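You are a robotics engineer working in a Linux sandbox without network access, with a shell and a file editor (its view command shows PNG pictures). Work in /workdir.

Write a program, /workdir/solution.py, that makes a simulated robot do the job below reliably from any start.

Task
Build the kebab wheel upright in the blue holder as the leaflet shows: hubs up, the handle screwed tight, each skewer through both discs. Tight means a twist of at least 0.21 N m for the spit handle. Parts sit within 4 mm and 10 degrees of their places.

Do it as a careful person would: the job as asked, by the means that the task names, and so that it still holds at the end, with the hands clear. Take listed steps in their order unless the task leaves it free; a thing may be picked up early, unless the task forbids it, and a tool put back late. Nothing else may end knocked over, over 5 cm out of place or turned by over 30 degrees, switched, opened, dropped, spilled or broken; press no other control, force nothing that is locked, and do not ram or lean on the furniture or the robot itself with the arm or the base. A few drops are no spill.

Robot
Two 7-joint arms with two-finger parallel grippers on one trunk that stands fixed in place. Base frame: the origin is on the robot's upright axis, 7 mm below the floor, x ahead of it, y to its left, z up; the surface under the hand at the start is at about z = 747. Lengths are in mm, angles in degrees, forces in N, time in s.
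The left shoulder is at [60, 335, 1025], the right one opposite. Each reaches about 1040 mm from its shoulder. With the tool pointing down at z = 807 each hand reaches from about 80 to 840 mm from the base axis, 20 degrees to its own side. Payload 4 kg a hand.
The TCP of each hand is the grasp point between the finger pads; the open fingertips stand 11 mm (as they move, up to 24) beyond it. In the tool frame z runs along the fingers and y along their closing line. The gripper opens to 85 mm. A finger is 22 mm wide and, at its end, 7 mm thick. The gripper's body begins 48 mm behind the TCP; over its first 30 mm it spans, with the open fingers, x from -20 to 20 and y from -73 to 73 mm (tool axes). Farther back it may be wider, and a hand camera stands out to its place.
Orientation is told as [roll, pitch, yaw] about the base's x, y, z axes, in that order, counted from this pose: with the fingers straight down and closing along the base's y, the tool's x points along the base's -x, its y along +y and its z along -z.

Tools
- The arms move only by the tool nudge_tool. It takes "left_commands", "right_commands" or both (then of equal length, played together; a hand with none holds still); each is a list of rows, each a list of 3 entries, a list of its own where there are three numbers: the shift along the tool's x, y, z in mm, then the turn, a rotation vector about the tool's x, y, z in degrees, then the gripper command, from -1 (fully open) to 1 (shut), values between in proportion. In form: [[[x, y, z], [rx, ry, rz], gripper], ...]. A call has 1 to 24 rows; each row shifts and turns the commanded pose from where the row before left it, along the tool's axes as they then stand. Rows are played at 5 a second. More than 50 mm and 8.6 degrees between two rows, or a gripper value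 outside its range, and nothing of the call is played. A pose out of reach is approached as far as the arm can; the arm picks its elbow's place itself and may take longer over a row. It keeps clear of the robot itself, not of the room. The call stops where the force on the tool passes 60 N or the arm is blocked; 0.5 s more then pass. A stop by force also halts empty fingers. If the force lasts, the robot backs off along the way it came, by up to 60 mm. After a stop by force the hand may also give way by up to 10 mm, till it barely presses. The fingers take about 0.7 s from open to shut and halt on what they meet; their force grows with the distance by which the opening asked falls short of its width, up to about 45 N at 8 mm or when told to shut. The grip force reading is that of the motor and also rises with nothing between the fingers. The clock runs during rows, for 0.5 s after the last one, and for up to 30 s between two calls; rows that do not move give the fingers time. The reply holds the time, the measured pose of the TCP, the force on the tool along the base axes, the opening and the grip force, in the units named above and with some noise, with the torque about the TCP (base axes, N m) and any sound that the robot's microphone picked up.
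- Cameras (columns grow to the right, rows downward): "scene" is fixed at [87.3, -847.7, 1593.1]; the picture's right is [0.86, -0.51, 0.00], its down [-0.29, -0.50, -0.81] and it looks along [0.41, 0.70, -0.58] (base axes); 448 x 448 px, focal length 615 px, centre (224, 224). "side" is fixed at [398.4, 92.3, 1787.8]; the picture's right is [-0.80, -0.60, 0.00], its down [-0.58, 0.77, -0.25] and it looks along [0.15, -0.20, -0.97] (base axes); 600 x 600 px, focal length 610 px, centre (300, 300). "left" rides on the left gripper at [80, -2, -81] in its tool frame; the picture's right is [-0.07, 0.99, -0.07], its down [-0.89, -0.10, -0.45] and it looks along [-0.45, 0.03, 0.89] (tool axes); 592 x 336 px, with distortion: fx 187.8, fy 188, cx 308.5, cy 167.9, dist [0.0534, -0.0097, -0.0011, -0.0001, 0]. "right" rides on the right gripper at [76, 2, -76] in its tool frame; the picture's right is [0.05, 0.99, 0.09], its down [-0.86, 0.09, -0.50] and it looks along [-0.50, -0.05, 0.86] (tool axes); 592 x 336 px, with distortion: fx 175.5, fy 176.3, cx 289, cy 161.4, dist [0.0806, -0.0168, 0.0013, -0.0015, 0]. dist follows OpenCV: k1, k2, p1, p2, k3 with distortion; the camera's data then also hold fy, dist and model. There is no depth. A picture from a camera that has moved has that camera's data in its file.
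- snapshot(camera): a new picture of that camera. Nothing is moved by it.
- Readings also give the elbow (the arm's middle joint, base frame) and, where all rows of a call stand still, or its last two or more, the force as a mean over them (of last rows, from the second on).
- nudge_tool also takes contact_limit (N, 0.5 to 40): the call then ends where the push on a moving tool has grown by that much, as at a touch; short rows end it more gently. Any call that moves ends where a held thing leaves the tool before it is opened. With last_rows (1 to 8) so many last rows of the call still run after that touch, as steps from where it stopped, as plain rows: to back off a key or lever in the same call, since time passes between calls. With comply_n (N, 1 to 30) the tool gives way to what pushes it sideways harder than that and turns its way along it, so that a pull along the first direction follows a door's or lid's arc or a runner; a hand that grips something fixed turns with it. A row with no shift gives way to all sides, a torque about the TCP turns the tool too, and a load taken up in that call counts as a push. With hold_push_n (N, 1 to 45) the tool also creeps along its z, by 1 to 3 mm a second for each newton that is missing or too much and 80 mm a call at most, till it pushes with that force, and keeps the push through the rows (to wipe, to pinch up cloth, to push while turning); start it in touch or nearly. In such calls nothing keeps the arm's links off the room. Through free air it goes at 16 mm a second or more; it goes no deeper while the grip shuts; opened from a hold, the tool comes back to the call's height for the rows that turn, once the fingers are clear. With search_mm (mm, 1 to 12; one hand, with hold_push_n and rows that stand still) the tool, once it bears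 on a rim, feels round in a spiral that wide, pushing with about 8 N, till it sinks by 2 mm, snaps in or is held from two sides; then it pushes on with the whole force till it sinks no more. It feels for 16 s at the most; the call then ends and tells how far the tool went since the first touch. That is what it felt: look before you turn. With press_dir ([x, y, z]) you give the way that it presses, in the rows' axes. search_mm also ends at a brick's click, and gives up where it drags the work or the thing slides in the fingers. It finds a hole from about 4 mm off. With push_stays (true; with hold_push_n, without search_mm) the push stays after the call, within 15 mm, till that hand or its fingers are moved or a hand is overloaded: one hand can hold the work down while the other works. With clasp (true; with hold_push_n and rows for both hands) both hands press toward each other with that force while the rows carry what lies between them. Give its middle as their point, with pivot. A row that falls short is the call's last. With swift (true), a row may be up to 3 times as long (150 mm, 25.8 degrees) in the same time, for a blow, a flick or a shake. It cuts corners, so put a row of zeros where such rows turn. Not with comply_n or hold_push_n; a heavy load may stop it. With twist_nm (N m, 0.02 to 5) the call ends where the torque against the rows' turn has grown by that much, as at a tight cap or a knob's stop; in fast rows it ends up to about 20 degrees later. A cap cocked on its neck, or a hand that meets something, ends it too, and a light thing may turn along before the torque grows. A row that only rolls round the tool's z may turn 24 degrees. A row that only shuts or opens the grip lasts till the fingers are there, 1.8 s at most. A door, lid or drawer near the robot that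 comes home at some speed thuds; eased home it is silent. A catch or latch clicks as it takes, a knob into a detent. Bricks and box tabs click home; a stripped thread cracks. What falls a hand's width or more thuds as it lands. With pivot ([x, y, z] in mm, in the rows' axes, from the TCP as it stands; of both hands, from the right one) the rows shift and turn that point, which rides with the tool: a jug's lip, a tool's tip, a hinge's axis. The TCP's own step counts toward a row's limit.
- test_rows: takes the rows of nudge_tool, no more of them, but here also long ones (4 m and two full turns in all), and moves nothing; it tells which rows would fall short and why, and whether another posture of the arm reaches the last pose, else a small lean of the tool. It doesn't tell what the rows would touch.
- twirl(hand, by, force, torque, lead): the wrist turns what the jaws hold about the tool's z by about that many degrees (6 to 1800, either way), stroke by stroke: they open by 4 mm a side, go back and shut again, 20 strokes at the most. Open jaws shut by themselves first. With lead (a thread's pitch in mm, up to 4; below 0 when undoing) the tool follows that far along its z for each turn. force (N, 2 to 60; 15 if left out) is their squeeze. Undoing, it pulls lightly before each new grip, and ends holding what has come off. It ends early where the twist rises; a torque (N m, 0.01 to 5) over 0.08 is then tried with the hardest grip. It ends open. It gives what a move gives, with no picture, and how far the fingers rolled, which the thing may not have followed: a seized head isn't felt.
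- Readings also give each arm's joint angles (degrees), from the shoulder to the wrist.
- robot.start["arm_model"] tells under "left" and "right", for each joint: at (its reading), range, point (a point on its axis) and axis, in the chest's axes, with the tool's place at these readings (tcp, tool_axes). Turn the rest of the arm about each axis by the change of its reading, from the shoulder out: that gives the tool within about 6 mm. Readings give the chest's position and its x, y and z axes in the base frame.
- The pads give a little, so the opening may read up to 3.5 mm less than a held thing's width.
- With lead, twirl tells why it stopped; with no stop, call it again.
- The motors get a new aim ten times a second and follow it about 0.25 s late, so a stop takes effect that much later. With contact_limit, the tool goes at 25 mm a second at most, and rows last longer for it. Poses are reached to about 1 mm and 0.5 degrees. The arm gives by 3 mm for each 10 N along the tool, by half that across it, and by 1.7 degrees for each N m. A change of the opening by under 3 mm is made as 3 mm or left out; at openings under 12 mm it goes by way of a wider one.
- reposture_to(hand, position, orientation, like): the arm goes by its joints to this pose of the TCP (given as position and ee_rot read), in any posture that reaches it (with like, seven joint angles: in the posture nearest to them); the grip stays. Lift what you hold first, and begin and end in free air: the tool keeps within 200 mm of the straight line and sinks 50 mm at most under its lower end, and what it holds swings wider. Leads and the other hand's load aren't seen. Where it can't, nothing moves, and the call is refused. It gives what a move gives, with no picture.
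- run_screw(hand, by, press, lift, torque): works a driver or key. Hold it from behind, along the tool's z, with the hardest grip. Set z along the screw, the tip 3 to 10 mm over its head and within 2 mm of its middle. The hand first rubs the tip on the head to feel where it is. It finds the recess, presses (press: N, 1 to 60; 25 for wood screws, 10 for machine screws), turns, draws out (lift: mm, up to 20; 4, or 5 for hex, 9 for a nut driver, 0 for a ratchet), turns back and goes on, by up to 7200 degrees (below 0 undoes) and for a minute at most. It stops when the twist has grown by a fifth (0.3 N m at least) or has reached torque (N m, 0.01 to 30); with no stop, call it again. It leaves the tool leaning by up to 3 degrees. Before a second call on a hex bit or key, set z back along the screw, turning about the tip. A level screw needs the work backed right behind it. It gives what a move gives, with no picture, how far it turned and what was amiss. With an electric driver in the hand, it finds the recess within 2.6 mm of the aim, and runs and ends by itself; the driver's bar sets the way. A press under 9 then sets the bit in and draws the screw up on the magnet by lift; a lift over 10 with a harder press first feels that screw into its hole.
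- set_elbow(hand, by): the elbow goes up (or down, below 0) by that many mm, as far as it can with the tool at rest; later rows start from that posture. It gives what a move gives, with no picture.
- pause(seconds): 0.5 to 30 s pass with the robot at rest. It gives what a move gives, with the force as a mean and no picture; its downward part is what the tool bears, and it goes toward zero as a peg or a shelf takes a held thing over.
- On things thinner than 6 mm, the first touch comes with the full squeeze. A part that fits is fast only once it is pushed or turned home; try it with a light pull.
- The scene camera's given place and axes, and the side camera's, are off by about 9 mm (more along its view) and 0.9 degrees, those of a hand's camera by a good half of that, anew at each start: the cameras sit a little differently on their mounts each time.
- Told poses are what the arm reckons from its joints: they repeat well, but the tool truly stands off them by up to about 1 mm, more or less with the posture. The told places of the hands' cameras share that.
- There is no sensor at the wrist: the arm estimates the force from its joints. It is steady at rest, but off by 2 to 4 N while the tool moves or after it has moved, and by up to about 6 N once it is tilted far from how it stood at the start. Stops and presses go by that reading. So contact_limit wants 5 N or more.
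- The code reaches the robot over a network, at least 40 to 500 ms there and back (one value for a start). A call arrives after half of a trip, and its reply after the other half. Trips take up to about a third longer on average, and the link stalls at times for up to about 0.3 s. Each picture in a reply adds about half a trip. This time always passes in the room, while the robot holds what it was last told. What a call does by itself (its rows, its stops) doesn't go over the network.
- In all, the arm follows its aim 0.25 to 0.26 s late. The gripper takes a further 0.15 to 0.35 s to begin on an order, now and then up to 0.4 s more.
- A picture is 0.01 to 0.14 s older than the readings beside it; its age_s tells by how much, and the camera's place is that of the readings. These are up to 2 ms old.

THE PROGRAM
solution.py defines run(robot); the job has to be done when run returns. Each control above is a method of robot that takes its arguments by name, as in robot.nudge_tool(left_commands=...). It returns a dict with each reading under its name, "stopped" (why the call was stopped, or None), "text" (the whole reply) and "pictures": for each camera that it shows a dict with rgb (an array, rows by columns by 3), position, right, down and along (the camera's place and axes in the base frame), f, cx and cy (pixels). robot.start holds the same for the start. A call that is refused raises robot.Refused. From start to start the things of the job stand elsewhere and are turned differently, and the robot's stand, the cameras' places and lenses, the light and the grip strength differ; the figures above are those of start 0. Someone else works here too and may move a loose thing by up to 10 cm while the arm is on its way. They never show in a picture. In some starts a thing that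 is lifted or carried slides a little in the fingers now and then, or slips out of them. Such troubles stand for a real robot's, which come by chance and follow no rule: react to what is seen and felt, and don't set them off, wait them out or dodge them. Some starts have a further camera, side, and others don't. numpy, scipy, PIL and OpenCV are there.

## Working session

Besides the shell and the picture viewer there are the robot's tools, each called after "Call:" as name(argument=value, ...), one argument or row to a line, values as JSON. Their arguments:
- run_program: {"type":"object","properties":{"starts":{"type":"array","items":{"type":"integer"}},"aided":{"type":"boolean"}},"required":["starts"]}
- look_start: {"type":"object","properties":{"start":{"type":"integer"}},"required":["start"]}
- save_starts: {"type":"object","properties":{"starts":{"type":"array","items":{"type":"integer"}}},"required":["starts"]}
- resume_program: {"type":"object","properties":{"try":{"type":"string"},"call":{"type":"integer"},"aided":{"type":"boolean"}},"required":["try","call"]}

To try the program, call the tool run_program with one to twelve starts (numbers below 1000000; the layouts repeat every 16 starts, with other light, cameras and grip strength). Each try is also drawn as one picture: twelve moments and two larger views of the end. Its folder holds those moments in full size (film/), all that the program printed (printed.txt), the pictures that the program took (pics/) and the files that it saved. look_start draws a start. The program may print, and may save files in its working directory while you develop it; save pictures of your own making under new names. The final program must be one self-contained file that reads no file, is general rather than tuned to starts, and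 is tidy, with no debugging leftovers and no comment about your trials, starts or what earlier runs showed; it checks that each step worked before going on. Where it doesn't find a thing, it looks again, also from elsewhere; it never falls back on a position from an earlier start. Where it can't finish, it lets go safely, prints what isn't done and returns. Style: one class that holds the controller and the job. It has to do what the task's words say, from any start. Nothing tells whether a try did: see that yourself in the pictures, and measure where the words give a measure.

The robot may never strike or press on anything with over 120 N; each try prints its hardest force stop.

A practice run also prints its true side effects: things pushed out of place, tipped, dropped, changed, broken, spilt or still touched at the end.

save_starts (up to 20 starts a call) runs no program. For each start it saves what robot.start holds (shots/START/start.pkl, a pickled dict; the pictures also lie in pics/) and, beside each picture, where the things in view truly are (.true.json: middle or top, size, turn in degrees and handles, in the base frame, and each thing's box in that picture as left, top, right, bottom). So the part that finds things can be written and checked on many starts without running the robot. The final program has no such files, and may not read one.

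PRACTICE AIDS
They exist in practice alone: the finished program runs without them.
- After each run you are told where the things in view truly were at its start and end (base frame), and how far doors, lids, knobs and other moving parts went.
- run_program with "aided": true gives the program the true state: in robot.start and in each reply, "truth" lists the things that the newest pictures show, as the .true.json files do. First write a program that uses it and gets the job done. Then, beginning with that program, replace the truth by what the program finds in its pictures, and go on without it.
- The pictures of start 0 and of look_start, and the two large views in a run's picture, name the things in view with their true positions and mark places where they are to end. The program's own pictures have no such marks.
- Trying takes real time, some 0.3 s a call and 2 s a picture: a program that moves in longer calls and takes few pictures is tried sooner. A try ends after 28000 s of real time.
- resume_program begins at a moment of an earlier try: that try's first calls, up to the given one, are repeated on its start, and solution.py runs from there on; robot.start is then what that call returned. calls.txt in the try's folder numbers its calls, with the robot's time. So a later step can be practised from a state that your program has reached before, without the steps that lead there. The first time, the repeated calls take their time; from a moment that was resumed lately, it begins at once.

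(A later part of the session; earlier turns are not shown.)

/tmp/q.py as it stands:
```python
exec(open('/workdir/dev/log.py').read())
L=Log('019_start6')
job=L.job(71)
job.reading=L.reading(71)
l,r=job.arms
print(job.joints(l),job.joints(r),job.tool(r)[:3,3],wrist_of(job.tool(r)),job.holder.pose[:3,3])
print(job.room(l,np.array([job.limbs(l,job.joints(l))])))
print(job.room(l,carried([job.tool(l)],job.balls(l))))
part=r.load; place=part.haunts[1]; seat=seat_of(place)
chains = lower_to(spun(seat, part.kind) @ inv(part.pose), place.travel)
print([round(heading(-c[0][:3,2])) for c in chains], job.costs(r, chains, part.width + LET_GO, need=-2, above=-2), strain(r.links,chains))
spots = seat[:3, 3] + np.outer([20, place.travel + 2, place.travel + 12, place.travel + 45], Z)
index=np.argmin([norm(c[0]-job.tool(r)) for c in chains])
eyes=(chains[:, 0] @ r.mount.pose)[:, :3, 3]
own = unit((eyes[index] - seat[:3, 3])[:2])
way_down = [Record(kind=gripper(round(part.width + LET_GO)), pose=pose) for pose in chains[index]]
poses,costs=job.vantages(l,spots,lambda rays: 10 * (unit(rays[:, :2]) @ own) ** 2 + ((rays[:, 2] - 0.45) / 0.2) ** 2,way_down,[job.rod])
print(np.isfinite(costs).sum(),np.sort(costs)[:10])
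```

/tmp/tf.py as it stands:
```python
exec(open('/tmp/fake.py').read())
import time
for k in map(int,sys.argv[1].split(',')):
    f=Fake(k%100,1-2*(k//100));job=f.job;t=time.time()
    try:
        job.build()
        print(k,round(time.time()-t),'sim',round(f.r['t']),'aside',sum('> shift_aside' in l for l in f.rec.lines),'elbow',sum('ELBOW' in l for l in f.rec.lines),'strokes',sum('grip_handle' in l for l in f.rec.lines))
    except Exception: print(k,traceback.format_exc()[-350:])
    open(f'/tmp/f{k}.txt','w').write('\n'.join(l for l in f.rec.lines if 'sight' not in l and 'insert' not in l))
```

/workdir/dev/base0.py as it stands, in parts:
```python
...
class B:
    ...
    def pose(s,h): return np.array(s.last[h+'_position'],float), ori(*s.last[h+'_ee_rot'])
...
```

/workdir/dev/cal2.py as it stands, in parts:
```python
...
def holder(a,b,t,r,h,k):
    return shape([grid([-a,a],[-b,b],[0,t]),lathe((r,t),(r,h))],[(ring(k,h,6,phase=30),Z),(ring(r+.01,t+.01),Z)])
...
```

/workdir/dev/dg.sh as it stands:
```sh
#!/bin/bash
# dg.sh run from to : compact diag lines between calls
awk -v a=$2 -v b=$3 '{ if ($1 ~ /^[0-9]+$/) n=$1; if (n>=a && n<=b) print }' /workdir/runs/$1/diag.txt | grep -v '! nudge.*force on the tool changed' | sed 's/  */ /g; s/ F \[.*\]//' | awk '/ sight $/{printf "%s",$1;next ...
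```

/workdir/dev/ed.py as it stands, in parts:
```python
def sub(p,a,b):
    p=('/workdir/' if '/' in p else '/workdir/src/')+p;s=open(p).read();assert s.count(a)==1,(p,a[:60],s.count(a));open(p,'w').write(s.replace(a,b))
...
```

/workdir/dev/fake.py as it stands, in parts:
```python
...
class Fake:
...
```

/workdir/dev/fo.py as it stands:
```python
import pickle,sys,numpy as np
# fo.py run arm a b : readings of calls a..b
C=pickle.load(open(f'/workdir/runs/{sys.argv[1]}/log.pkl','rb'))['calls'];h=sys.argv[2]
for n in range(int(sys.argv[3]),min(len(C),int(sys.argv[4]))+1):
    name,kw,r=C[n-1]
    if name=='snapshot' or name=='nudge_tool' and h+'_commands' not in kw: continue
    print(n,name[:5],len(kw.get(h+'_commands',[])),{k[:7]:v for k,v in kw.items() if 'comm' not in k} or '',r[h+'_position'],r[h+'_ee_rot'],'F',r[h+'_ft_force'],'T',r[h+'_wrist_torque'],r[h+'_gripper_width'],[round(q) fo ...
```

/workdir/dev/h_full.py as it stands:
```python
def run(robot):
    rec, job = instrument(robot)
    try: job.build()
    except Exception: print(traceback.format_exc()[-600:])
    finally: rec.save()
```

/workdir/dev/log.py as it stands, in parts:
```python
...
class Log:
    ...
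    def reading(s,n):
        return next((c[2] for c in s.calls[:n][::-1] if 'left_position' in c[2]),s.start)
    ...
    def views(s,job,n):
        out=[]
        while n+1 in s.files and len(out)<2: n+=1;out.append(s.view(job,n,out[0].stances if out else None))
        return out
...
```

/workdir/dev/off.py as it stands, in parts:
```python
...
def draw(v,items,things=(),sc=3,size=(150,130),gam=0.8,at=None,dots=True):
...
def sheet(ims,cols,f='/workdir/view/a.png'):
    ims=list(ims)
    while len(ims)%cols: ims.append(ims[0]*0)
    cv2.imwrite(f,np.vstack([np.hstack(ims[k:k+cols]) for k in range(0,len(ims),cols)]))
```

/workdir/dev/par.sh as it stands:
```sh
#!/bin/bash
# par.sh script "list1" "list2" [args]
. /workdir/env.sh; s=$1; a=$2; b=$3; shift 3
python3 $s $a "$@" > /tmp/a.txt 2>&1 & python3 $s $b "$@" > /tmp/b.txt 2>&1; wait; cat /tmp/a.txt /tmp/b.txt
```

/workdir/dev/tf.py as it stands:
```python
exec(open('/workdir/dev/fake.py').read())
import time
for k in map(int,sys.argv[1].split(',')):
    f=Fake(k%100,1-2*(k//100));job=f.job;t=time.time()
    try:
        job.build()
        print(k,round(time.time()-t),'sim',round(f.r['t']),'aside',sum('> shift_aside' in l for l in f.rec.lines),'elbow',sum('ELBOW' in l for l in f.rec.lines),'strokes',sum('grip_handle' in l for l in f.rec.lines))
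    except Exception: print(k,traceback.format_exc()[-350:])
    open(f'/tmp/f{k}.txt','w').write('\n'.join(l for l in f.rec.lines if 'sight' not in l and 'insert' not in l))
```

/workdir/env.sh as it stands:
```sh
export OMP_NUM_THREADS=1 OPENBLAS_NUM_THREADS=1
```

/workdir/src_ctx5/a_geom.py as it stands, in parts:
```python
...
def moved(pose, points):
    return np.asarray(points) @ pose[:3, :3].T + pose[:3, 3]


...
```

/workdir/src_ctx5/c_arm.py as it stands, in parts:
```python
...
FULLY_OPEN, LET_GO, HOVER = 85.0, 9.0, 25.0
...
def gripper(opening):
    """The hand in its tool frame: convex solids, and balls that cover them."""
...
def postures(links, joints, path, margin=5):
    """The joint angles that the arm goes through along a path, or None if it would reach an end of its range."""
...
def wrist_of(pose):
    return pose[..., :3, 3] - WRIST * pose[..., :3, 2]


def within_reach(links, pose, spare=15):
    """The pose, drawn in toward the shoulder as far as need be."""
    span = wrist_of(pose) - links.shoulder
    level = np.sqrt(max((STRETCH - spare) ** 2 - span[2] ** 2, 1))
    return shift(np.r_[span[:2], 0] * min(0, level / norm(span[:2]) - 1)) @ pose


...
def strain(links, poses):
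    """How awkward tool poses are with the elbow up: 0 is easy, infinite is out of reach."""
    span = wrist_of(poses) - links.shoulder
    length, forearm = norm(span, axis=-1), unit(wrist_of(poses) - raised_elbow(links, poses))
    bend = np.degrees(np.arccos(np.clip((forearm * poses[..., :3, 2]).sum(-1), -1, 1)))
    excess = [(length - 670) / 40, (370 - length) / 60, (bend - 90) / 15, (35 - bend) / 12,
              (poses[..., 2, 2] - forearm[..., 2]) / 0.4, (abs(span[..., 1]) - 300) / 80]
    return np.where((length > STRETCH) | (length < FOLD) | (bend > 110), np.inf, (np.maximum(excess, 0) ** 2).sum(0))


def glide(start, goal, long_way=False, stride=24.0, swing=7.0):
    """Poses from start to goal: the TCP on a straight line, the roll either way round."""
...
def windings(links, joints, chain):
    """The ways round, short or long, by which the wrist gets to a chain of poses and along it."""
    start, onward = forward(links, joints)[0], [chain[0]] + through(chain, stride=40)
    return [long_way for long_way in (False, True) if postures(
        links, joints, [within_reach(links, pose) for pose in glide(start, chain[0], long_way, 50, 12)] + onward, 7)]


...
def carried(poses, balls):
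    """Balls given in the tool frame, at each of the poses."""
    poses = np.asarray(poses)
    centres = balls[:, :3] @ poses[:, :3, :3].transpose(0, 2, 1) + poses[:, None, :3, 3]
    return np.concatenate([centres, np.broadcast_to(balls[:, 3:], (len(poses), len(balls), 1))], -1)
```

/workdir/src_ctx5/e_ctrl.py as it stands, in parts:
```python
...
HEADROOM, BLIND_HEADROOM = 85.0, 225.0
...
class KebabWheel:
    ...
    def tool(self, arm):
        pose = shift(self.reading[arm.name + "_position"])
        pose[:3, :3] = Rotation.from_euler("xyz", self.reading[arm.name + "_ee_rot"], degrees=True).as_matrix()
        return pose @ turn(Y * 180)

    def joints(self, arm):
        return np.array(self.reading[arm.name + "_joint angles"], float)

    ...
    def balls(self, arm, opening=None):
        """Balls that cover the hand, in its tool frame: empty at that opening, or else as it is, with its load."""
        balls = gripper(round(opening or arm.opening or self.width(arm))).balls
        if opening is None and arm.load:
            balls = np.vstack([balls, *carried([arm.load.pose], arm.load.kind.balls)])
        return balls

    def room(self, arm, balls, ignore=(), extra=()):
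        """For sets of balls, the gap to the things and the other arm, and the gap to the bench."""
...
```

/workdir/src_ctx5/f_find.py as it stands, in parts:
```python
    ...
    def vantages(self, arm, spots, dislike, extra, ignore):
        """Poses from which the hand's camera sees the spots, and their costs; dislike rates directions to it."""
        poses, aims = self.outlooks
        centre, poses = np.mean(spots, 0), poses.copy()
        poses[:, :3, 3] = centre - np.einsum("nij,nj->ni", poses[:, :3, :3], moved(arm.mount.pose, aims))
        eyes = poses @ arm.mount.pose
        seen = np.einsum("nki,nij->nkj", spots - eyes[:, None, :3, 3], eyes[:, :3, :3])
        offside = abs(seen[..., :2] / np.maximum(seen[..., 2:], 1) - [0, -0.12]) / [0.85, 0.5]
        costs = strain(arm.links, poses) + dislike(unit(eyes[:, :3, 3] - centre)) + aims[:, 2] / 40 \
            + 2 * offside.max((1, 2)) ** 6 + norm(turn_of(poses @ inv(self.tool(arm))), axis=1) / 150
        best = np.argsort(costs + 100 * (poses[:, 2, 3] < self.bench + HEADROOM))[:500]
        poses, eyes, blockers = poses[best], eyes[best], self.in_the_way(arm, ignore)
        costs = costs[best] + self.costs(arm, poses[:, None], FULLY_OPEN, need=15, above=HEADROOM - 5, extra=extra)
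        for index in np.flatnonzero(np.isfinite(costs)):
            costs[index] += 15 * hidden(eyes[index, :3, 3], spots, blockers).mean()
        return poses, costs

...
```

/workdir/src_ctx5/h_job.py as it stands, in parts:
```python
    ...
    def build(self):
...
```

```bash
cd /workdir; . ./env.sh; cat > /tmp/e.py <<'E'
exec(open('/workdir/dev/ed.py').read())
sub('f_find',"""        best = np.argsort(costs + 100 * (poses[:, 2, 3] < self.bench + HEADROOM))[:500]
""","""        best = np.argsort(costs + 100 * (poses[:, 2, 3] < self.bench + HEADROOM))[:4000]
        rough = self.room(arm, carried(poses[best], gripper(FULLY_OPEN).balls[7::25]), extra=extra)[0]
        best = best[np.argsort(rough < 15, kind="stable")[:400]]
""")
sub('c_arm',"""(abs(span[..., 1]) - 300) / 80]""","""(abs(span[..., 1]) - 300) / 80,
              (340 - norm(wrist_of(poses)[..., :2], axis=-1)) / 40]""")
E
cat dev/ed.py; python3 /tmp/e.py; ./build.sh dev/h_full.py; python3 /tmp/q.py; time dev/par.sh dev/tf.py 6,106,7,107 9,109,5,105
```

```text
def sub(p,a,b):
    p=('/workdir/' if '/' in p else '/workdir/src/')+p;s=open(p).read();assert s.count(a)==1,(p,a[:60],s.count(a));open(p,'w').write(s.replace(a,b))
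def between(p,a,b,new):
    p='/workdir/src/'+p;s=open(p).read();i=s.index(a);j=s.index(b,i) if b else len(s);open(p,'w').write(s[:i]+new+s[j:])
[ -4.1  14.1   2.4  85.4  -0.7  80.7 151.3] [68.9 64.7 35.1 63.3 28.4 84.6 62. ] [553.5 -72.7 918.9] [ 431.46  179.67 1049.6 ] [559.33 -86.8  746.03]
(array([26.]), array([358.73]))
(array([26.]), array([314.41]))
[176, -124, -64, -4, 56, 116] [ 4.45   inf   inf   inf   inf 11.57] [[ 2.17  2.33  2.34  2.85]
 [ 2.31  2.47  2.46  3.09]
 [ 0.29  0.32  0.35  0.41]
 [  inf   inf   inf   inf]
 [  inf   inf   inf   inf]
 [ 7.43  7.42  7.43 10.23]]
3 [18.31 19.15 21.54   inf   inf   inf   inf   inf   inf   inf]
Setback: the left hand has no free way
The wheel is built; its handle took 0.40 N m.
6 97 sim 1001 aside 1 elbow 2 strokes 15
Setback: the left hand has no free way
The wheel is built; its handle took 0.40 N m.
106 96 sim 1018 aside 1 elbow 2 strokes 15
The wheel is built; its handle took 0.40 N m.
7 79 sim 995 aside 1 elbow 0 strokes 15
The wheel is built; its handle took 0.40 N m.
107 75 sim 996 aside 1 elbow 1 strokes 15
The wheel is built; its handle took 0.40 N m.
9 81 sim 1009 aside 1 elbow 2 strokes 15
Setback: the left hand has no free way
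The wheel is built; its handle took 0.40 N m.
109 81 sim 1030 aside 1 elbow 2 strokes 15
The wheel is built; its handle took 0.40 N m.
5 74 sim 1027 aside 1 elbow 2 strokes 15
The wheel is built; its handle took 0.40 N m.
105 75 sim 1007 aside 1 elbow 3 strokes 15Traceback (most recent call last):
  File "/tmp/e.py", line 2, in <module>
    sub('f_find',"""        best = np.argsort(costs + 100 * (poses[:, 2, 3] < self.bench + HEADROOM))[:500]
    ~~~^^^^^^^^^^^^^^^^^^^^^^^^^^^^^^^^^^^^^^^^^^^^^^^^^^^^^^^^^^^^^^^^^^^^^^^^^^^^^^^^^^^^^^^^^^^^^^^^^^^^
    ""","""        best = np.argsort(costs + 100 * (poses[:, 2, 3] < self.bench + HEADROOM))[:4000]
    ^^^^^^^^^^^^^^^^^^^^^^^^^^^^^^^^^^^^^^^^^^^^^^^^^^^^^^^^^^^^^^^^^^^^^^^^^^^^^^^^^^^^^^^^^^^^^^^
            rough = self.room(arm, carried(poses[best], gripper(FULLY_OPEN).balls[7::25]), extra=extra)[0]
            ^^^^^^^^^^^^^^^^^^^^^^^^^^^^^^^^^^^^^^^^^^^^^^^^^^^^^^^^^^^^^^^^^^^^^^^^^^^^^^^^^^^^^^^^^^^^^^
            best = best[np.argsort(rough < 15, kind="stable")[:400]]
            ^^^^^^^^^^^^^^^^^^^^^^^^^^^^^^^^^^^^^^^^^^^^^^^^^^^^^^^^
    """)
    ^^^^
  File "<string>", line 2, in sub
FileNotFoundError: [Errno 2] No such file or directory: '/workdir/src/f_find'

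real	5m49.183s
user	10m54.321s
sys	0m1.834s
```

```bash
cd /workdir; . ./env.sh; sed -i "s/'f_find'/'f_find.py'/; s/'c_arm'/'c_arm.py'/" /tmp/e.py; python3 /tmp/e.py; ./build.sh dev/h_full.py; cat >> /tmp/q.py <<'E'
job.reading=L.reading(70)
print(job.joints(r), windings(r.links,job.joints(r),chains[0]))
for lw in (False,True):
    path=[within_reach(r.links,p) for p in glide(job.tool(r),chains[0][0],lw,50,12)]
    q=postures(r.links,job.joints(r),path,-200)
    print(lw, None if q is None else np.array(q).round()[::2])
print(r.links.limits)
E
python3 /tmp/q.py
```

```text
[ -4.1  14.1   2.4  85.4  -0.7  80.7 151.3] [68.9 64.7 35.1 63.3 28.4 84.6 62. ] [553.5 -72.7 918.9] [ 431.46  179.67 1049.6 ] [559.33 -86.8  746.03]
(array([26.]), array([358.73]))
(array([26.]), array([314.41]))
[176, -124, -64, -4, 56, 116] [11.59   inf   inf   inf   inf 11.57] [[ 4.95  5.12  5.12  9.98]
 [ 2.31  2.47  2.46  3.09]
 [ 0.29  0.32  0.35  0.41]
 [  inf   inf   inf   inf]
 [  inf   inf   inf   inf]
 [ 7.43  7.42  7.43 10.23]]
11 [18.24 19.2  20.78 22.   28.22 32.64 32.99 35.32 35.53 36.92]
[  1.3  55.3   2.7  62.7 -30.5  64.1 100.6] []
False [[  2.  50.   1.  74. -30.  52. 110.]
 [  3.  41.  -5.  92. -30.  30. 126.]
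 [  7.  34.  -8. 107. -26.   8. 136.]
 [ 24.  31.   2. 118. -22. -10. 140.]
 [ 49.  32.  20. 126. -30. -24. 151.]
 [ 71.  39.  34. 129. -45. -34. 166.]]
True [[   3.   52.    5.   69.  -33.   59.   92.]
 [   8.   47.    9.   80.  -39.   49.   74.]
 [  13.   42.   13.   89.  -46.   40.   57.]
 [  19.   38.   16.   98.  -54.   31.   41.]
 [  23.   35.   17.  105.  -65.   21.   27.]
 [  23.   32.    9.  112.  -86.    8.   25.]
 [  40.   32.   26.  118. -131.   13.   39.]
 [  54.   35.   38.  122. -154.   17.   33.]
 [  65.   37.   45.  126. -174.   20.   23.]
 [  74.   41.   48.  128. -193.   23.   12.]
 [  80.   44.   49.  129. -211.   26.   -0.]
 [  86.   47.   48.  129. -228.   30.  -13.]]
[[-175. -126. -175.    2. -135. -117. -175.]
 [ 175.  126.  175.  145.  135.  117.  175.]]
```

```bash
cd /workdir; . ./env.sh; cat > dev/t15.py <<'E'
exec(open('/workdir/dev/fake.py').read())
import time
for k in map(int,sys.argv[1].split(',')):
    f=Fake(k%100,1-2*(k//100));job=f.job;t=time.time()
    todo=job.to_do
    job.to_do=lambda: {} if job.rod.place else todo()
    import io,contextlib
    o=io.StringIO()
    with contextlib.redirect_stdout(o): job.build()
    L=f.rec.lines
    i=max(n for n,l in enumerate(L) if 'install spit rod' in l)
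    print(k,round(time.time()-t),job.holder.pose[:2,3].round(),[l for l in o.getvalue().split('\n') if 'Setback' in l],*[' '.join(l.split()[2:]).split(' w ')[0]+' |' for l in L[i:] if 'approach' in l or 'lower' in l or 'watch' in l])
E
time dev/par.sh dev/t15.py 0,1,2,3,4,5,6,106,7 8,9,109,10,11,12,13,14,15
```

```text
0 12 [569.  23.] [] approach 8.98 right [ 138. -139. 78.] az -91 tilt 40 cam 89 | watch left [104. 186. 129.] az 70 tilt 33 cam -24 | lower 0.0 right [ 6. -10. 112.] az -61 tilt 50 cam -61 |
1 13 [535. 105.] [] approach 8.91 right [ 141. -141. 82.] az -90 tilt 40 cam 90 | watch left [ 69. 163. 123.] az 55 tilt 40 cam -36 | lower 0.0 right [ 8. -14. 116.] az -60 tilt 50 cam -60 |
2 10 [681. -19.] [] approach 11.35 right [ 118. -133. 89.] az -117 tilt 28 cam -88 | watch left [ 51. 177. 128.] az 93 tilt 48 cam 165 | lower -0.0 right [-16. -2. 112.] az -171 tilt 65 cam 9 |
3 9 [566.  28.] [] approach 9.0 right [ 140. -141. 82.] az -90 tilt 40 cam 90 | watch left [105. 189. 140.] az 70 tilt 33 cam -24 | lower 0.0 right [ 8. -14. 116.] az -60 tilt 50 cam -60 |
4 9 [558. -27.] [] approach 8.84 right [ 137. -144. 82.] az -91 tilt 40 cam 89 | watch left [ 51. 169. 123.] az 60 tilt 32 cam -44 | lower 0.0 right [ 8. -14. 116.] az -62 tilt 50 cam -62 |
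5 12 [629.  53.] [] approach 9.58 right [ 133. -144. 78.] az -93 tilt 40 cam 87 | watch left [108. 159. 199.] az 113 tilt 34 cam 146 | lower 0.0 right [-12. 1. 112.] az 177 tilt 50 cam 177 |
6 13 [559. -87.] [] approach 8.85 right [ 130. -151. 83.] az -94 tilt 40 cam 86 | watch left [101. 115. 151.] az 74 tilt 72 cam -6 | lower -0.0 right [ 7. -15. 116.] az -64 tilt 50 cam -64 |
106 13 [559. -87.] [] approach 8.85 right [ 130. -151. 83.] az -94 tilt 40 cam 86 | watch left [101. 115. 151.] az 74 tilt 72 cam -6 | lower -0.0 right [ 7. -15. 116.] az -64 tilt 50 cam -64 |
7 9 [592.  57.] [] approach 9.07 right [ 149. -127. 78.] az -86 tilt 40 cam 94 | watch left [ 55. 163. 158.] az 85 tilt 46 cam 176 | lower 0.0 right [-12. -1. 112.] az -176 tilt 50 cam -176 |
8 13 [557.  84.] [] approach 8.81 right [ 139. -142. 82.] az -90 tilt 40 cam 90 | watch left [ 85. 154. 116.] az 73 tilt 34 cam -49 | lower -0.0 right [ 8. -14. 116.] az -61 tilt 50 cam -61 |
9 14 [598. -57.] [] approach 6.9 right [ 126. -150. 78.] az -96 tilt 40 cam 84 | watch left [ 56. 178. 147.] az 85 tilt 46 cam 176 | lower 0.0 right [-12. 1. 112.] az 175 tilt 50 cam 175 |
109 14 [598. -57.] [] approach 6.9 right [ 126. -150. 78.] az -96 tilt 40 cam 84 | watch left [-184. 51. 173.] az 163 tilt 13 cam -127 | lower 0.0 right [ 5. -11. 112.] az -65 tilt 50 cam -65 |
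10 16 [636.  95.] [] approach 11.68 right [ 136. -116. 88.] az -110 tilt 28 cam 100 | watch left [ 28. 175. 189.] az 113 tilt 42 cam 154 | lower 0.0 right [-15. -4. 112.] az -164 tilt 65 cam -164 |
11 11 [605.  70.] [] approach 11.34 right [ 137. -114. 88.] az -109 tilt 28 cam 101 | watch left [ 49. 174. 144.] az 85 tilt 46 cam 176 | lower -0.0 right [-15. -5. 112.] az -163 tilt 65 cam -163 |
12 14 [649.  -7.] [] approach 8.99 right [ 136. -141. 78.] az -92 tilt 40 cam 88 | watch left [ 51. 164. 154.] az 93 tilt 48 cam 165 | lower 0.0 right [-12. 0. 112.] az 178 tilt 50 cam 178 |
13 14 [622.  24.] [] approach 10.63 right [ 136. -115. 88.] az -109 tilt 28 cam 100 | watch left [ 61. 168. 146.] az 93 tilt 48 cam 165 | lower -0.0 right [-15. -5. 112.] az -163 tilt 65 cam -163 |
14 8 [620.  47.] [] approach 8.92 right [ 125. -152. 78.] az -96 tilt 40 cam 84 | watch left [107. 167. 185.] az 113 tilt 34 cam 146 | lower -0.0 right [-12. 1. 112.] az 174 tilt 50 cam 174 |
15 8 [620. -18.] [] approach 7.78 right [ 125. -151. 78.] az -96 tilt 40 cam 84 | watch left [ 57. 173. 149.] az 85 tilt 46 cam 176 | lower -0.0 right [-12. 1. 112.] az 174 tilt 50 cam 174 |
real	1m53.422s
user	3m32.520s
sys	0m0.897s
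```

Call:
run_program(
  starts=[35,21,27,29,30,31],
  aided=false,
)

```text
start 35: the program ran to its end; ended at 1887 s after 676 calls; force stops 0; side effects: none; picture: runs/020_start35/film.png
truly, at the start (base frame, mm): spit rod middle [706.0, -78.0, 772.0], turned 0.0 degrees; skewer disc middle [337.0, 136.0, 757.0], turned 156.0 degrees; skewer disc middle [698.0, 233.0, 757.0], turned -97.0 degrees; spacer sleeve middle [711.0, 93.0, 806.0], turned -90.0 degrees; kebab skewer middle [527.0, -121.0, 839.0], turned -90.0 degrees; kebab skewer middle [577.0, -121.0, 839.0], turned -90.0 degrees; kebab skewer middle [527.0, -166.0, 839.0], turned -90.0 degrees; kebab skewer middle [577.0, -166.0, 839.0], turned -90.0 degrees; kebab skewer middle [528.0, -213.0, 839.0], turned -90.0 degrees; kebab skewer middle [578.0, -213.0, 839.0], turned -90.0 degrees; spit handle middle [647.0, -280.0, 762.0], turned 75.0 degrees; gas valve middle [462.0, -356.0, 780.0], turned -125.0 degrees
truly, at the end (base frame, mm): spit rod middle [566.0, 28.0, 864.0], turned 148.0 degrees; skewer disc middle [566.0, 28.0, 944.0], turned -152.0 degrees; skewer disc middle [566.0, 28.0, 825.0], turned -152.0 degrees; spacer sleeve middle [566.0, 27.0, 885.0], turned -82.0 degrees; kebab skewer middle [606.0, 50.0, 887.0], turned -120.0 degrees; kebab skewer middle [569.0, 73.0, 887.0], turned -90.0 degrees; kebab skewer middle [527.0, 5.0, 887.0], turned -31.0 degrees; kebab skewer middle [527.0, 52.0, 887.0], turned -166.0 degrees; kebab skewer middle [605.0, 3.0, 887.0], turned -61.0 degrees; kebab skewer middle [565.0, -20.0, 887.0], turned -76.0 degrees; spit handle middle [566.0, 28.0, 976.0], turned -6.0 degrees; gas valve middle [462.0, -356.0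, 780.0], turned -125.0 degrees; gas valve middle [490.0, -477.0, 780.0], turned -45.0 degrees; gas valve middle [599.0, -450.0, 780.0], turned -92.0 degrees; gas valve middle [641.0, -359.0, 780.0], turned -115.0 degrees; igniter module middle [686.0, -432.0, 785.0], turned -66.0 degrees
Setback: the skewer disc slipped out of the fingers
Setback: the skewer disc slipped out of the fingers
Setback: the spit handle is no longer where it was
The wheel is built; its handle took 0.44 N m.
real s 2052 cpu 308 MB 472

start 21: the program ran to its end; ended at 1630 s after 569 calls; force stops 0; side effects: none; picture: runs/020_start21/film.png
truly, at the start (base frame, mm): spit rod middle [764.0, -59.0, 760.0], turned -3.0 degrees; skewer disc middle [494.0, 138.0, 745.0], turned 164.0 degrees; skewer disc middle [783.0, 244.0, 745.0], turned 168.0 degrees; spacer sleeve middle [777.0, 111.0, 793.0], turned -93.0 degrees; kebab skewer middle [583.0, -94.0, 826.0], turned -93.0 degrees; kebab skewer middle [633.0, -96.0, 826.0], turned -93.0 degrees; kebab skewer middle [581.0, -139.0, 826.0], turned -93.0 degrees; kebab skewer middle [631.0, -141.0, 826.0], turned -93.0 degrees; kebab skewer middle [579.0, -186.0, 826.0], turned -93.0 degrees; kebab skewer middle [629.0, -188.0, 826.0], turned -93.0 degrees; spit handle middle [670.0, -23.0, 749.0], turned 157.0 degrees; gas valve middle [515.0, -330.0, 767.0], turned -111.0 degrees; gas valve middle [644.0, -309.0, 767.0], turned -121.0 degrees
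truly, at the end (base frame, mm): spit rod middle [629.0, 53.0, 851.0], turned 26.0 degrees; skewer disc middle [629.0, 53.0, 813.0], turned -94.0 degrees; skewer disc middle [629.0, 53.0, 932.0], turned 86.0 degrees; spacer sleeve middle [629.0, 53.0, 872.0], turned -112.0 degrees; kebab skewer middle [671.0, 73.0, 874.0], turned -119.0 degrees; kebab skewer middle [592.0, 78.0, 874.0], turned -121.0 degrees; kebab skewer middle [588.0, 33.0, 874.0], turned -15.0 degrees; kebab skewer middle [632.0, 99.0, 874.0], turned -120.0 degrees; kebab skewer middle [667.0, 29.0, 874.0], turned -60.0 degrees; kebab skewer middle [626.0, 8.0, 874.0], turned -105.0 degrees; spit handle middle [629.0, 53.0, 964.0], turned 73.0 degrees; gas valve middle [515.0, -330.0, 767.0], turned -111.0 degrees; gas valve middle [535.0, -460.0, 767.0], turned -103.0 degrees; gas valve middle [646.0, -422.0, 767.0], turned -71.0 degrees; gas valve middle [644.0, -309.0, 767.0], turned -121.0 degrees; igniter cell middle [756.0, -333.0, 765.0], turned -93.0 degrees
Setback: the skewer disc is no longer where it was
The wheel is built; its handle took 0.33 N m.
real s 1830 cpu 238 MB 474

start 27: the program ran to its end; ended at 1546 s after 771 calls; force stops 0; side effects: none; picture: runs/020_start27/film.png
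truly, at the start (base frame, mm): spit rod middle [754.0, -24.0, 770.0], turned 5.0 degrees; skewer disc middle [521.0, 178.0, 756.0], turned -21.0 degrees; skewer disc middle [599.0, 362.0, 756.0], turned 9.0 degrees; spacer sleeve middle [744.0, 146.0, 804.0], turned -85.0 degrees; kebab skewer middle [579.0, -83.0, 837.0], turned -85.0 degrees; kebab skewer middle [628.0, -78.0, 837.0], turned -85.0 degrees; kebab skewer middle [583.0, -128.0, 837.0], turned -85.0 degrees; kebab skewer middle [633.0, -123.0, 837.0], turned -85.0 degrees; kebab skewer middle [587.0, -175.0, 837.0], turned -85.0 degrees; kebab skewer middle [637.0, -170.0, 837.0], turned -85.0 degrees; spit handle middle [488.0, -21.0, 760.0], turned 172.0 degrees; gas valve middle [552.0, -363.0, 778.0], turned -85.0 degrees; gas valve middle [707.0, -305.0, 778.0], turned -76.0 degrees; gas valve middle [681.0, -367.0, 778.0], turned -97.0 degrees; gas valve middle [652.0, -424.0, 778.0], turned -107.0 degrees
truly, at the end (base frame, mm): spit rod middle [605.0, 69.0, 862.0], turned 35.0 degrees; skewer disc middle [605.0, 69.0, 824.0], turned 155.0 degrees; skewer disc middle [607.0, 265.0, 756.0], turned 4.0 degrees; spacer sleeve middle [604.0, 70.0, 883.0], turned -93.0 degrees; kebab skewer middle [579.0, -83.0, 837.0], turned -85.0 degrees; kebab skewer middle [628.0, -78.0, 837.0], turned -85.0 degrees; kebab skewer middle [583.0, -128.0, 837.0], turned -85.0 degrees; kebab skewer middle [633.0, -123.0, 837.0], turned -85.0 degrees; kebab skewer middle [587.0, -175.0, 837.0], turned -85.0 degrees; kebab skewer middle [637.0, -170.0, 837.0], turned -85.0 degrees; spit handle middle [488.0, -21.0, 760.0], turned 172.0 degrees; gas valve middle [552.0, -363.0, 778.0], turned -85.0 degrees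; gas valve middle [652.0, -424.0, 778.0], turned -107.0 degrees; gas valve middle [681.0, -367.0, 778.0], turned -97.0 degrees; gas valve middle [707.0, -305.0, 778.0], turned -76.0 degrees; igniter module middle [766.0, -359.0, 783.0], turned -76.0 degrees
Setback: the skewer disc doesn't go into its place
Setback: the skewer disc doesn't go into its place
Setback: the skewer disc doesn't go into its place
Setback: the skewer disc doesn't go into its place
Setback: the skewer disc slipped out of the fingers
Setback: the skewer disc doesn't go into its place
Setback: the skewer disc slipped out of the fingers
Setback: the skewer disc doesn't go into its place
Setback: the skewer disc slipped out of the fingers
Not done: put on the upper disc; put on the handle; screw the handle tight; thread 6 of the skewers; check the wheel; make sure that the handle is tight
real s 2004 cpu 356 MB 470

start 29: the program ran to its end; ended at 1211 s after 488 calls; force stops 0; side effects: none; picture: runs/020_start29/film.png
truly, at the start (base frame, mm): spit rod middle [770.0, -70.0, 762.0], turned 5.0 degrees; skewer disc middle [504.0, 160.0, 748.0], turned 180.0 degrees; skewer disc middle [736.0, 361.0, 748.0], turned -27.0 degrees; spacer sleeve middle [761.0, 100.0, 796.0], turned -85.0 degrees; kebab skewer middle [594.0, -128.0, 829.0], turned -85.0 degrees; kebab skewer middle [644.0, -124.0, 829.0], turned -85.0 degrees; kebab skewer middle [599.0, -173.0, 829.0], turned -85.0 degrees; kebab skewer middle [648.0, -169.0, 829.0], turned -85.0 degrees; kebab skewer middle [603.0, -220.0, 829.0], turned -85.0 degrees; kebab skewer middle [652.0, -216.0, 829.0], turned -85.0 degrees; spit handle middle [508.0, 44.0, 752.0], turned 16.0 degrees; gas valve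 middle [551.0, -384.0, 770.0], turned -97.0 degrees; gas valve middle [730.0, -361.0, 770.0], turned -99.0 degrees; gas valve middle [644.0, -449.0, 770.0], turned -69.0 degrees; igniter cell middle [797.0, -343.0, 767.0], turned -85.0 degrees; gas valve middle [721.0, -463.0, 770.0], turned -85.0 degrees
truly, at the end (base frame, mm): spit rod middle [621.0, 24.0, 854.0], turned 33.0 degrees; skewer disc middle [621.0, 24.0, 816.0], turned -147.0 degrees; skewer disc middle [622.0, 24.0, 934.0], turned -87.0 degrees; spacer sleeve middle [622.0, 24.0, 875.0], turned -82.0 degrees; kebab skewer middle [659.0, 49.0, 877.0], turned -105.0 degrees; kebab skewer middle [619.0, 68.0, 877.0], turned -89.0 degrees; kebab skewer middle [580.0, 46.0, 877.0], turned -60.0 degrees; kebab skewer middle [583.0, -2.0, 877.0], turned -30.0 degrees; kebab skewer middle [662.0, 4.0, 877.0], turned -82.0 degrees; kebab skewer middle [624.0, -22.0, 877.0], turned -120.0 degrees; spit handle middle [622.0, 24.0, 966.0], turned 96.0 degrees; gas valve middle [551.0, -384.0, 770.0], turned -97.0 degrees; gas valve middle [644.0, -449.0, 770.0], turned -69.0 degrees; gas valve middle [730.0, -361.0, 770.0], turned -99.0 degrees; gas valve middle [721.0, -463.0, 770.0], turned -85.0 degrees; igniter cell middle [797.0, -343.0, 767.0], turned -85.0 degrees
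The wheel is built; its handle took 0.29 N m.
real s 1461 cpu 184 MB 448

start 30: the program ran to its end; ended at 1223 s after 498 calls; force stops 0; side effects: none; picture: runs/020_start30/film.png
truly, at the start (base frame, mm): spit rod middle [747.0, -74.0, 770.0], turned -6.0 degrees; skewer disc middle [595.0, 251.0, 755.0], turned -165.0 degrees; skewer disc middle [752.0, 207.0, 755.0], turned 109.0 degrees; spacer sleeve middle [770.0, 95.0, 804.0], turned -96.0 degrees; kebab skewer middle [564.0, -98.0, 837.0], turned -96.0 degrees; kebab skewer middle [614.0, -103.0, 837.0], turned -96.0 degrees; kebab skewer middle [560.0, -143.0, 837.0], turned -96.0 degrees; kebab skewer middle [610.0, -148.0, 837.0], turned -96.0 degrees; kebab skewer middle [555.0, -190.0, 837.0], turned -96.0 degrees; kebab skewer middle [605.0, -195.0, 837.0], turned -96.0 degrees; spit handle middle [526.0, 117.0, 760.0], turned -25.0 degrees; gas valve middle [530.0, -326.0, 778.0], turned -100.0 degrees; gas valve middle [562.0, -393.0, 778.0], turned -66.0 degrees; gas valve middle [623.0, -335.0, 778.0], turned -145.0 degrees
truly, at the end (base frame, mm): spit rod middle [619.0, 46.0, 862.0], turned 23.0 degrees; skewer disc middle [619.0, 46.0, 823.0], turned -157.0 degrees; skewer disc middle [619.0, 46.0, 942.0], turned 83.0 degrees; spacer sleeve middle [620.0, 46.0, 883.0], turned -124.0 degrees; kebab skewer middle [662.0, 65.0, 885.0], turned -119.0 degrees; kebab skewer middle [584.0, 73.0, 885.0], turned -105.0 degrees; kebab skewer middle [626.0, 91.0, 885.0], turned -90.0 degrees; kebab skewer middle [577.0, 29.0, 885.0], turned -31.0 degrees; kebab skewer middle [655.0, 17.0, 885.0], turned -75.0 degrees; kebab skewer middle [614.0, 1.0, 885.0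], turned -120.0 degrees; spit handle middle [619.0, 46.0, 974.0], turned 93.0 degrees; gas valve middle [530.0, -326.0, 778.0], turned -100.0 degrees; gas valve middle [562.0, -393.0, 778.0], turned -66.0 degrees; gas valve middle [606.0, -433.0, 778.0], turned -65.0 degrees; gas valve middle [623.0, -335.0, 778.0], turned -145.0 degrees; igniter module middle [708.0, -434.0, 783.0], turned -115.0 degrees
The wheel is built; its handle took 0.43 N m.
real s 1428 cpu 181 MB 450

start 31: the program ran to its end; ended at 1370 s after 524 calls; force stops 0; side effects: none; picture: runs/020_start31/film.png
truly, at the start (base frame, mm): spit rod middle [747.0, -138.0, 766.0], turned -6.0 degrees; skewer disc middle [455.0, 19.0, 751.0], turned 159.0 degrees; skewer disc middle [812.0, 294.0, 751.0], turned -161.0 degrees; spacer sleeve middle [770.0, 31.0, 800.0], turned -96.0 degrees; kebab skewer middle [565.0, -163.0, 833.0], turned -96.0 degrees; kebab skewer middle [614.0, -168.0, 833.0], turned -96.0 degrees; kebab skewer middle [561.0, -208.0, 833.0], turned -96.0 degrees; kebab skewer middle [610.0, -213.0, 833.0], turned -96.0 degrees; kebab skewer middle [556.0, -255.0, 833.0], turned -96.0 degrees; kebab skewer middle [606.0, -260.0, 833.0], turned -96.0 degrees; spit handle middle [724.0, 144.0, 756.0], turned -102.0 degrees; gas valve middle [568.0, -368.0, 774.0], turned -76.0 degrees; gas valve middle [481.0, -488.0, 774.0], turned -102.0 degrees; gas valve middle [604.0, -433.0, 774.0], turned -85.0 degrees
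truly, at the end (base frame, mm): spit rod middle [619.0, -19.0, 858.0], turned 23.0 degrees; skewer disc middle [619.0, -19.0, 819.0], turned -157.0 degrees; skewer disc middle [619.0, -19.0, 938.0], turned 143.0 degrees; spacer sleeve middle [619.0, -18.0, 879.0], turned -103.0 degrees; kebab skewer middle [661.0, -2.0, 880.0], turned -119.0 degrees; kebab skewer middle [626.0, 26.0, 880.0], turned -105.0 degrees; kebab skewer middle [655.0, -47.0, 880.0], turned 30.0 degrees; kebab skewer middle [577.0, -36.0, 881.0], turned 14.0 degrees; kebab skewer middle [583.0, 10.0, 880.0], turned -44.0 degrees; kebab skewer middle [614.0, -64.0, 881.0], turned -90.0 degrees; spit handle middle [619.0, -19.0, 970.0], turned 79.0 degrees; gas valve middle [568.0, -368.0, 774.0], turned -76.0 degrees; gas valve middle [481.0, -488.0, 774.0], turned -102.0 degrees; gas valve middle [604.0, -433.0, 774.0], turned -85.0 degrees; gas valve middle [594.0, -521.0, 774.0], turned -133.0 degrees; igniter module middle [693.0, -451.0, 779.0], turned -49.0 degrees
The wheel is built; its handle took 0.36 N m.
real s 1577 cpu 185 MB 449
```

```bash
cd /workdir; . ./env.sh; grep -n "> \|TROUBLE" runs/020_start27/diag.txt | sed 's/  */ /g' | cut -c1-110 | sed -n 1,40p
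```

```text
1: 3 9 > survey
8: 23 54 > find_bore
13: 29 105 > fit_rod
14: 29 105 > install spit rod
18: 37 127 > put
20: 41 144 > insert
42: 65 186 > install skewer disc
46: 74 206 > put
48: 77 220 > insert
60: 93 257 > install spacer sleeve
64: 101 280 > put
66: 104 295 > insert
78: 124 342 > install skewer disc
82: 132 358 > put
84: 135 372 > insert
145: 201 463 TROUBLE in insert the skewer disc doesn't go into its place
146: 201 463 TROUBLE in put the skewer disc doesn't go into its place
147: 201 463 TROUBLE in install the skewer disc doesn't go into its place
148: 202 467 > put
150: 205 482 > insert
220: 282 590 TROUBLE in insert the skewer disc doesn't go into its place
221: 282 590 TROUBLE in put the skewer disc doesn't go into its place
222: 283 593 > put
223: 284 599 > insert
232: 298 619 > install skewer disc
236: 306 636 > put
238: 309 649 > insert
311: 390 764 TROUBLE in insert the skewer disc doesn't go into its place
312: 390 764 TROUBLE in put the skewer disc doesn't go into its place
313: 390 764 TROUBLE in install the skewer disc doesn't go into its place
314: 391 768 > put
316: 393 774 > insert
392: 481 894 TROUBLE in insert the skewer disc doesn't go into its place
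393: 481 894 TROUBLE in put the skewer disc doesn't go into its place
394: 482 898 > put
396: 483 904 TROUBLE in put the skewer disc slipped out of the fingers
397: 485 909 > refind skewer disc
402: 505 955 > confirm skewer disc
407: 513 1011 > install skewer disc
411: 522 1034 > put
```

```bash
cd /workdir; . ./env.sh; dev/dg.sh 020_start27 29 175 130; python3 dev/fo.py 020_start27 left 135 175 | cut -c1-170
```

```text
 29 105 > fit_rod
 29 105 > install spit rod
 31 116 approach 10.13 right [ 153. -124. 79.] az -85 tilt 40 cam 95 w 24.2 phi 50
 32 116 measure 0.53 rod [148.3 -93.6 24.6] tilt 90.0 yaw 29.9
 37 127 take 14.8 41.1
 37 127 > put
 41 144 watch left [ 70. 157. 160.] az 120 tilt 38 cam 96 w 85.0
 41 144 > insert
43 0.41 rod* [ 0. -0.1 179.2] tilt 0.9 yaw 0.5 
 0.57 holder [-0. -0. 23.] tilt 0.0 yaw 0.0
47 0.37 rod* [ -1.1 -0.1 159. ] tilt 0.5 yaw 0.1 
 0.56 holder [-0. -0. 23.] tilt 0.0 yaw 0.0
53 0.33 rod* [ 0.8 0.1 131.9] tilt 0.4 yaw 0.2 
 0.53 holder [-0. -0. 23.] tilt 0.0 yaw 0.0
 53 158 lower 15.95 right [-11. -1. 128.] az -175 tilt 48 cam -175 w 14.8
56 0.35 rod* [ 0.7 -0.1 131.1] tilt 0.4 yaw 0.3 
 0.54 holder [-0. -0. 23.] tilt 0.0 yaw 0.0
 56 162 lower 15.1 right [-11. -1. 127.] az -175 tilt 48 cam -175 w 14.8
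 57 166 lower 2.76 right [-11. -1. 115.] az -175 tilt 48 cam -175 w 14.8
61 0.60 holder [-0. -0. 23.] tilt 0.0 yaw 0.0 
 0.42 rod [ -0.9 -0. 115.9] tilt 0.6 yaw 0.1
 65 186 > install skewer disc
 68 195 approach 4.94 left [-51. 140. 71.] az 39 tilt 40 cam 40 w 38.2 phi 40
 69 195 measure 0.6 disc [-84.5 109.3 10. ] tilt 0.0 yaw 4.3
 74 206 take 26.1 40.5
 74 206 > put
 77 220 watch right [ 74. -143. 237.] az -84 tilt 71 cam 149 w 84.6
 77 220 > insert
79 0.46 disc* [ -1.4 -0.8 257.2] tilt 3.6 yaw -2.0 
 0.43 rod [ -0.8 0. 116.4] tilt 0.2 yaw 0.2
83 0.47 disc* [ -0.7 -0.1 239. ] tilt 0.1 yaw 0.1 
 0.38 rod [ -1. -0.4 116.8] tilt 0.6 yaw -0.1
 86 238 lower 0.48 left [-7. -6. 99.] az -142 tilt 38 cam -143 w 26.1
90 0.43 rod [ -1.1 -0.1 117. ] tilt 0.3 yaw -0.3 
 0.53 disc [-1.1 -0. 78.6] tilt 0.1 yaw -0.0
 93 257 > install spacer sleeve
 96 269 approach 3.91 left [115. 119. 128.] az 119 tilt 45 cam 119 w 36.7 phi 45
 97 269 measure 0.54 sleeve [138.2 77.7 58.5] tilt 0.1 yaw -0.2
 101 280 take 21.1 40.4
 101 280 > put
 104 295 watch right [ -93. -105. 238.] az -117 tilt 40 cam 156 w 84.6
 104 295 > insert
106 0.59 sleeve* [ -2.2 1.3 297.1] tilt 0.6 yaw 0.4 
 0.35 rod [ -1. 0.5 116.8] tilt 0.1 yaw -0.2
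110 0.58 sleeve* [ -0.6 0.4 279.9] tilt 0.5 yaw 0.4 
 0.39 rod [ -1. 0.5 116.9] tilt 0.1 yaw 0.1
 115 315 lower -0.21 left [ -3. 9. 169.] az 110 tilt 45 cam 110 w 21.1
119 0.24 rod [ -1. -0.4 116. ] tilt 0.5 yaw -0.2 
 0.56 sleeve [ -0.9 0.8 137.5] tilt 0.1 yaw 0.4
 124 342 > install skewer disc
 126 347 approach 4.44 left [-19. 262. 80.] az -111 tilt 30 cam -111 w 37.8 phi 30
 127 347 measure 0.35 disc [ -6.1 293.9 10.1] tilt 0.0 yaw -26.4
 132 358 take 26.1 40.8
 132 358 > put
 135 372 watch right [ -20. -121. 264.] az -130 tilt 31 cam 146 w 84.6
 135 372 > insert
137 0.49 disc* [ -1.4 0.2 255.8] tilt 0.6 yaw -0.3 
 0.09 rod [ -2.8 -0.9 116. ] tilt 1.3 yaw -0.1
141 0.49 disc* [ -4.7 -2.2 238.6] tilt 1.3 yaw -0.2 
 0.00 rod [ -2.8 -0.9 116. ] tilt 1.3 yaw -0.1
146 0.49 disc* [ -3.7 -2.7 232.5] tilt 1.6 yaw -0.4 
 0.00 rod [ -2.8 -0.9 116. ] tilt 1.3 yaw -0.1
 146 384 lower 36.01 left [ -5. 2. 254.] az 97 tilt 29 cam 94 w 26.1
149 0.48 disc* [ -4.4 -2.9 239.3] tilt 1.6 yaw -0.3 
 0.00 rod [ -2.8 -0.9 116. ] tilt 1.3 yaw -0.1
155 0.49 disc* [ -4.1 -2.1 231.6] tilt 1.8 yaw 0.3 
 0.00 rod [ -2.8 -0.9 116. ] tilt 1.3 yaw -0.1
 155 396 lower 35.11 left [ -5. 3. 253.] az 98 tilt 30 cam 94 w 26.1
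158 0.49 disc* [ -4.6 -3.2 238.5] tilt 1.4 yaw 0.3 
 0.00 rod [ -2.8 -0.9 116. ] tilt 1.3 yaw -0.1
164 0.47 disc* [ -3.7 -2.8 232.1] tilt 1.6 yaw 4.1 
 0.00 rod [ -2.8 -0.9 116. ] tilt 1.3 yaw -0.1
 164 408 lower 35.59 left [ -5. 2. 253.] az 102 tilt 30 cam 98 w 26.1
167 0.47 disc* [ -4.2 -2.6 238.9] tilt 1.6 yaw 4.1 
 0.00 rod [ -2.8 -0.9 116. ] tilt 1.3 yaw -0.1
171 0.50 disc* [ -6.1 -0.9 238.9] tilt 1.3 yaw -4.2 
 0.00 rod [ -2.8 -0.9 116. ] tilt 1.3 yaw -0.1
175 0.50 disc* [ -4.5 -1.7 232.2] tilt 1.4 yaw -4.2 
 0.00 rod [ -2.8 -0.9 116. ] tilt 1.3 yaw -0.1
 175 423 lower 35.67 left [ -5. 4. 253.] az 93 tilt 30 cam 90 w 26.1
138 nudge 3  [599.4, 70.4, 1022.9] [1.1, -29.2, -85.9] F [0.0, 3.3, -0.2] T [-0.4, -0.2, 0.09] 26.1  
139 nudge 5 {'contact': 9} [599.9, 71.5, 1005.6] [1.1, -29.2, -85.8] F [0.1, 0.9, 1.9] T [-0.03, -0.03, 0.25] 26.1  
142 nudge 3  [598.8, 70.7, 1002.2] [1.0, -29.7, -85.3] F [-0.4, 1.7, 1.8] T [-0.12, -0.22, 0.18] 26.1  
143 nudge 3  [599.9, 71.3, 1002.6] [1.2, -29.2, -85.9] F [0.3, 0.6, 0.6] T [0.02, -0.17, 0.23] 26.1  
144 nudge 15 {'contact': 9} [600.7, 71.2, 999.5] [1.6, -29.4, -86.2] F [0.8, 0.7, 2.1] T [0.1, -0.06, 0.06] 26.1  STOP
147 nudge 4 {'contact': 25} [600.0, 71.1, 1006.4] [1.6, -29.4, -86.1] F [-1.4, 1.7, 0.3] T [-0.08, -0.24, 0.04] 26.1  
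150 nudge 3  [600.0, 71.2, 1002.2] [1.0, -29.3, -85.9] F [-1.5, 2.3, 1.6] T [-0.3, -0.25, 0.34] 26.1  
151 nudge 3  [599.9, 70.2, 1001.9] [1.0, -29.3, -85.9] F [-1.3, 2.6, 1.1] T [-0.28, -0.2, 0.31] 26.1  
152 nudge 3  [600.1, 71.1, 1002.8] [1.6, -29.4, -85.6] F [-0.3, 1.5, 0.7] T [-0.08, -0.15, 0.13] 26.1  
153 nudge 15 {'contact': 10} [600.2, 71.8, 998.6] [1.8, -29.5, -85.7] F [0.7, 1.3, 0.6] T [-0.14, -0.04, -0.09] 26.1  STOP
156 nudge 4 {'contact': 25} [599.9, 70.7, 1005.5] [1.3, -29.4, -85.4] F [-1.1, 1.4, 1.1] T [-0.15, -0.28, 0.15] 26.1  
159 nudge 4  [599.9, 72.1, 1003.3] [1.3, -29.4, -82.0] F [-0.6, 1.3, 0.6] T [-0.18, -0.06, 0.22] 26.1  
160 nudge 3  [599.8, 72.2, 1001.9] [1.3, -29.4, -82.0] F [0.1, 1.2, 1.3] T [-0.01, -0.08, 0.23] 26.1  
161 nudge 3  [599.8, 70.9, 1002.8] [1.3, -29.4, -81.5] F [1.4, 2.6, 0.4] T [-0.28, 0.15, 0.06] 26.1  
162 nudge 15 {'contact': 11} [600.3, 71.0, 999.0] [1.7, -29.7, -81.8] F [2.1, 3.0, 2.8] T [0.03, 0.21, 0.04] 26.1  STOP
165 nudge 4 {'contact': 25} [599.8, 71.2, 1005.9] [1.7, -29.7, -81.8] F [0.7, 2.6, 0.9] T [-0.21, 0.13, 0.06] 26.1  
168 nudge 7  [599.5, 71.9, 1005.8] [0.6, -29.3, -89.5] F [0.3, 1.4, 1.1] T [-0.13, -0.18, 0.18] 26.1  
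169 nudge 3 {'contact': 9} [598.8, 73.0, 1005.9] [1.1, -29.4, -89.8] F [0.7, 0.8, 2.0] T [0.05, -0.07, 0.09] 26.1  
172 nudge 3  [599.3, 72.3, 1002.3] [1.1, -29.4, -89.8] F [-0.1, 2.0, 1.3] T [-0.29, -0.23, 0.23] 26.1  
173 nudge 15 {'contact': 12} [600.3, 72.3, 999.1] [1.4, -29.7, -90.0] F [0.1, 1.3, 3.0] T [0.01, -0.17, 0.17] 26.1  STOP
```

```bash
cd /workdir; . ./env.sh; cat dev/v1.py; cat dev/off.py | head -40
```

```text
exec(open('/workdir/dev/log.py').read())
# v1.py run n1,n2,.. [scale]  : raw views after call n with the job's things drawn
L=Log(sys.argv[1]);ims=[]
sc=float(sys.argv[3]) if len(sys.argv)>3 else 1.3
for n in map(int,sys.argv[2].split(',')):
    job=L.job(n)
    for v in L.views(job,n): ims.append(draw(v,job.things,job.things,sc=sc,size=None,dots=len(sys.argv)>4))
sheet(ims,2)
"""offline access to logged runs"""
import pickle, sys, time, glob
sys.path.insert(0,'/workdir')
from main import *
import main
np.set_printoptions(suppress=True,precision=2,linewidth=200)
def load(path):
    log=pickle.load(open(f'/workdir/runs/{path}/log.pkl','rb'))
    job=KebabWheel(Record(start=log['start'])); views=[]; last=None
    for s in log['shots']:
        if s['cam'] not in ('left','right'): continue
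        job.reading=s['reading']
        if last is None or last['t']!=s['reading']['t']:
            st={a.name:Record(pose=job.tool(a),opening=round(job.width(a)),hand=None) for a in job.arms}
        last=s['reading']
        v=view_of(s['pic'],job.arms[s['cam']=='right'],st); v.n=s['n']; v.truth=s['truth']; views.append(v)
    return log,job,views
def truths(log):
    out=[]
    for tr in [log['start'].get('truth')]+[s['truth'] for s in log['shots'][:8]]:
        for t in tr or []:
            if not any(t['name']==o['name'] and norm(np.subtract(t['centre'],o['centre']))<5 for o in out): out.append(t)
    return out
def centre(t): return moved(t.pose,Z*t.kind.length/2)
def draw(v,items,things=(),sc=3,size=(150,130),gam=0.8,at=None,dots=True):
    pts=np.vstack([contour(v,t.kind,placed(v,t),400,blockers_of(v,t,things))[1] for t in items]+[np.zeros((0,2))])
    c=(pts.min(0)+pts.max(0))/2 if len(pts) else np.array([296,168])
    if at is not None: c=project(v,at)
    if size is None: size=(592,336);c=np.array(size)/2
    o=c-np.array(size)/2
    im=cv2.warpAffine(v.rgb[...,::-1],np.array([[sc,0,-o[0]*sc],[0,sc,-o[1]*sc]]),(int(size[0]*sc),int(size[1]*sc)),flags=cv2.INTER_CUBIC)
    im=(255*(im/255.)**gam).astype(np.uint8)
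    for p in (pts-o)*sc if dots else []: cv2.circle(im,(round(p[0]),round(p[1])),0,(0,255,0),-1)
    cv2.putText(im,f'{getattr(v,"n","")}{v.hand[0]}',(3,12),0,0.4,(0,255,255))
    return im
def sheet(ims,cols,f='/workdir/view/a.png'):
    ims=list(ims)
    while len(ims)%cols: ims.append(ims[0]*0)
    cv2.imwrite(f,np.vstack([np.hstack(ims[k:k+cols]) for k in range(0,len(ims),cols)]))
```

```bash
cd /workdir; . ./env.sh; cat > /tmp/q.py <<'E'
exec(open('/workdir/dev/log.py').read())
L=Log('020_start27');ims=[]
for n in 135,139:
    job=L.job(n)
    for v in L.views(job,n): ims.append(draw(v,[job.rod,job.sleeve],job.things,sc=3,size=(200,170),at=moved(job.rod.pose,Z*190)))
sheet(ims,2)
E
python3 /tmp/q.py
```

```text
(no output)
```

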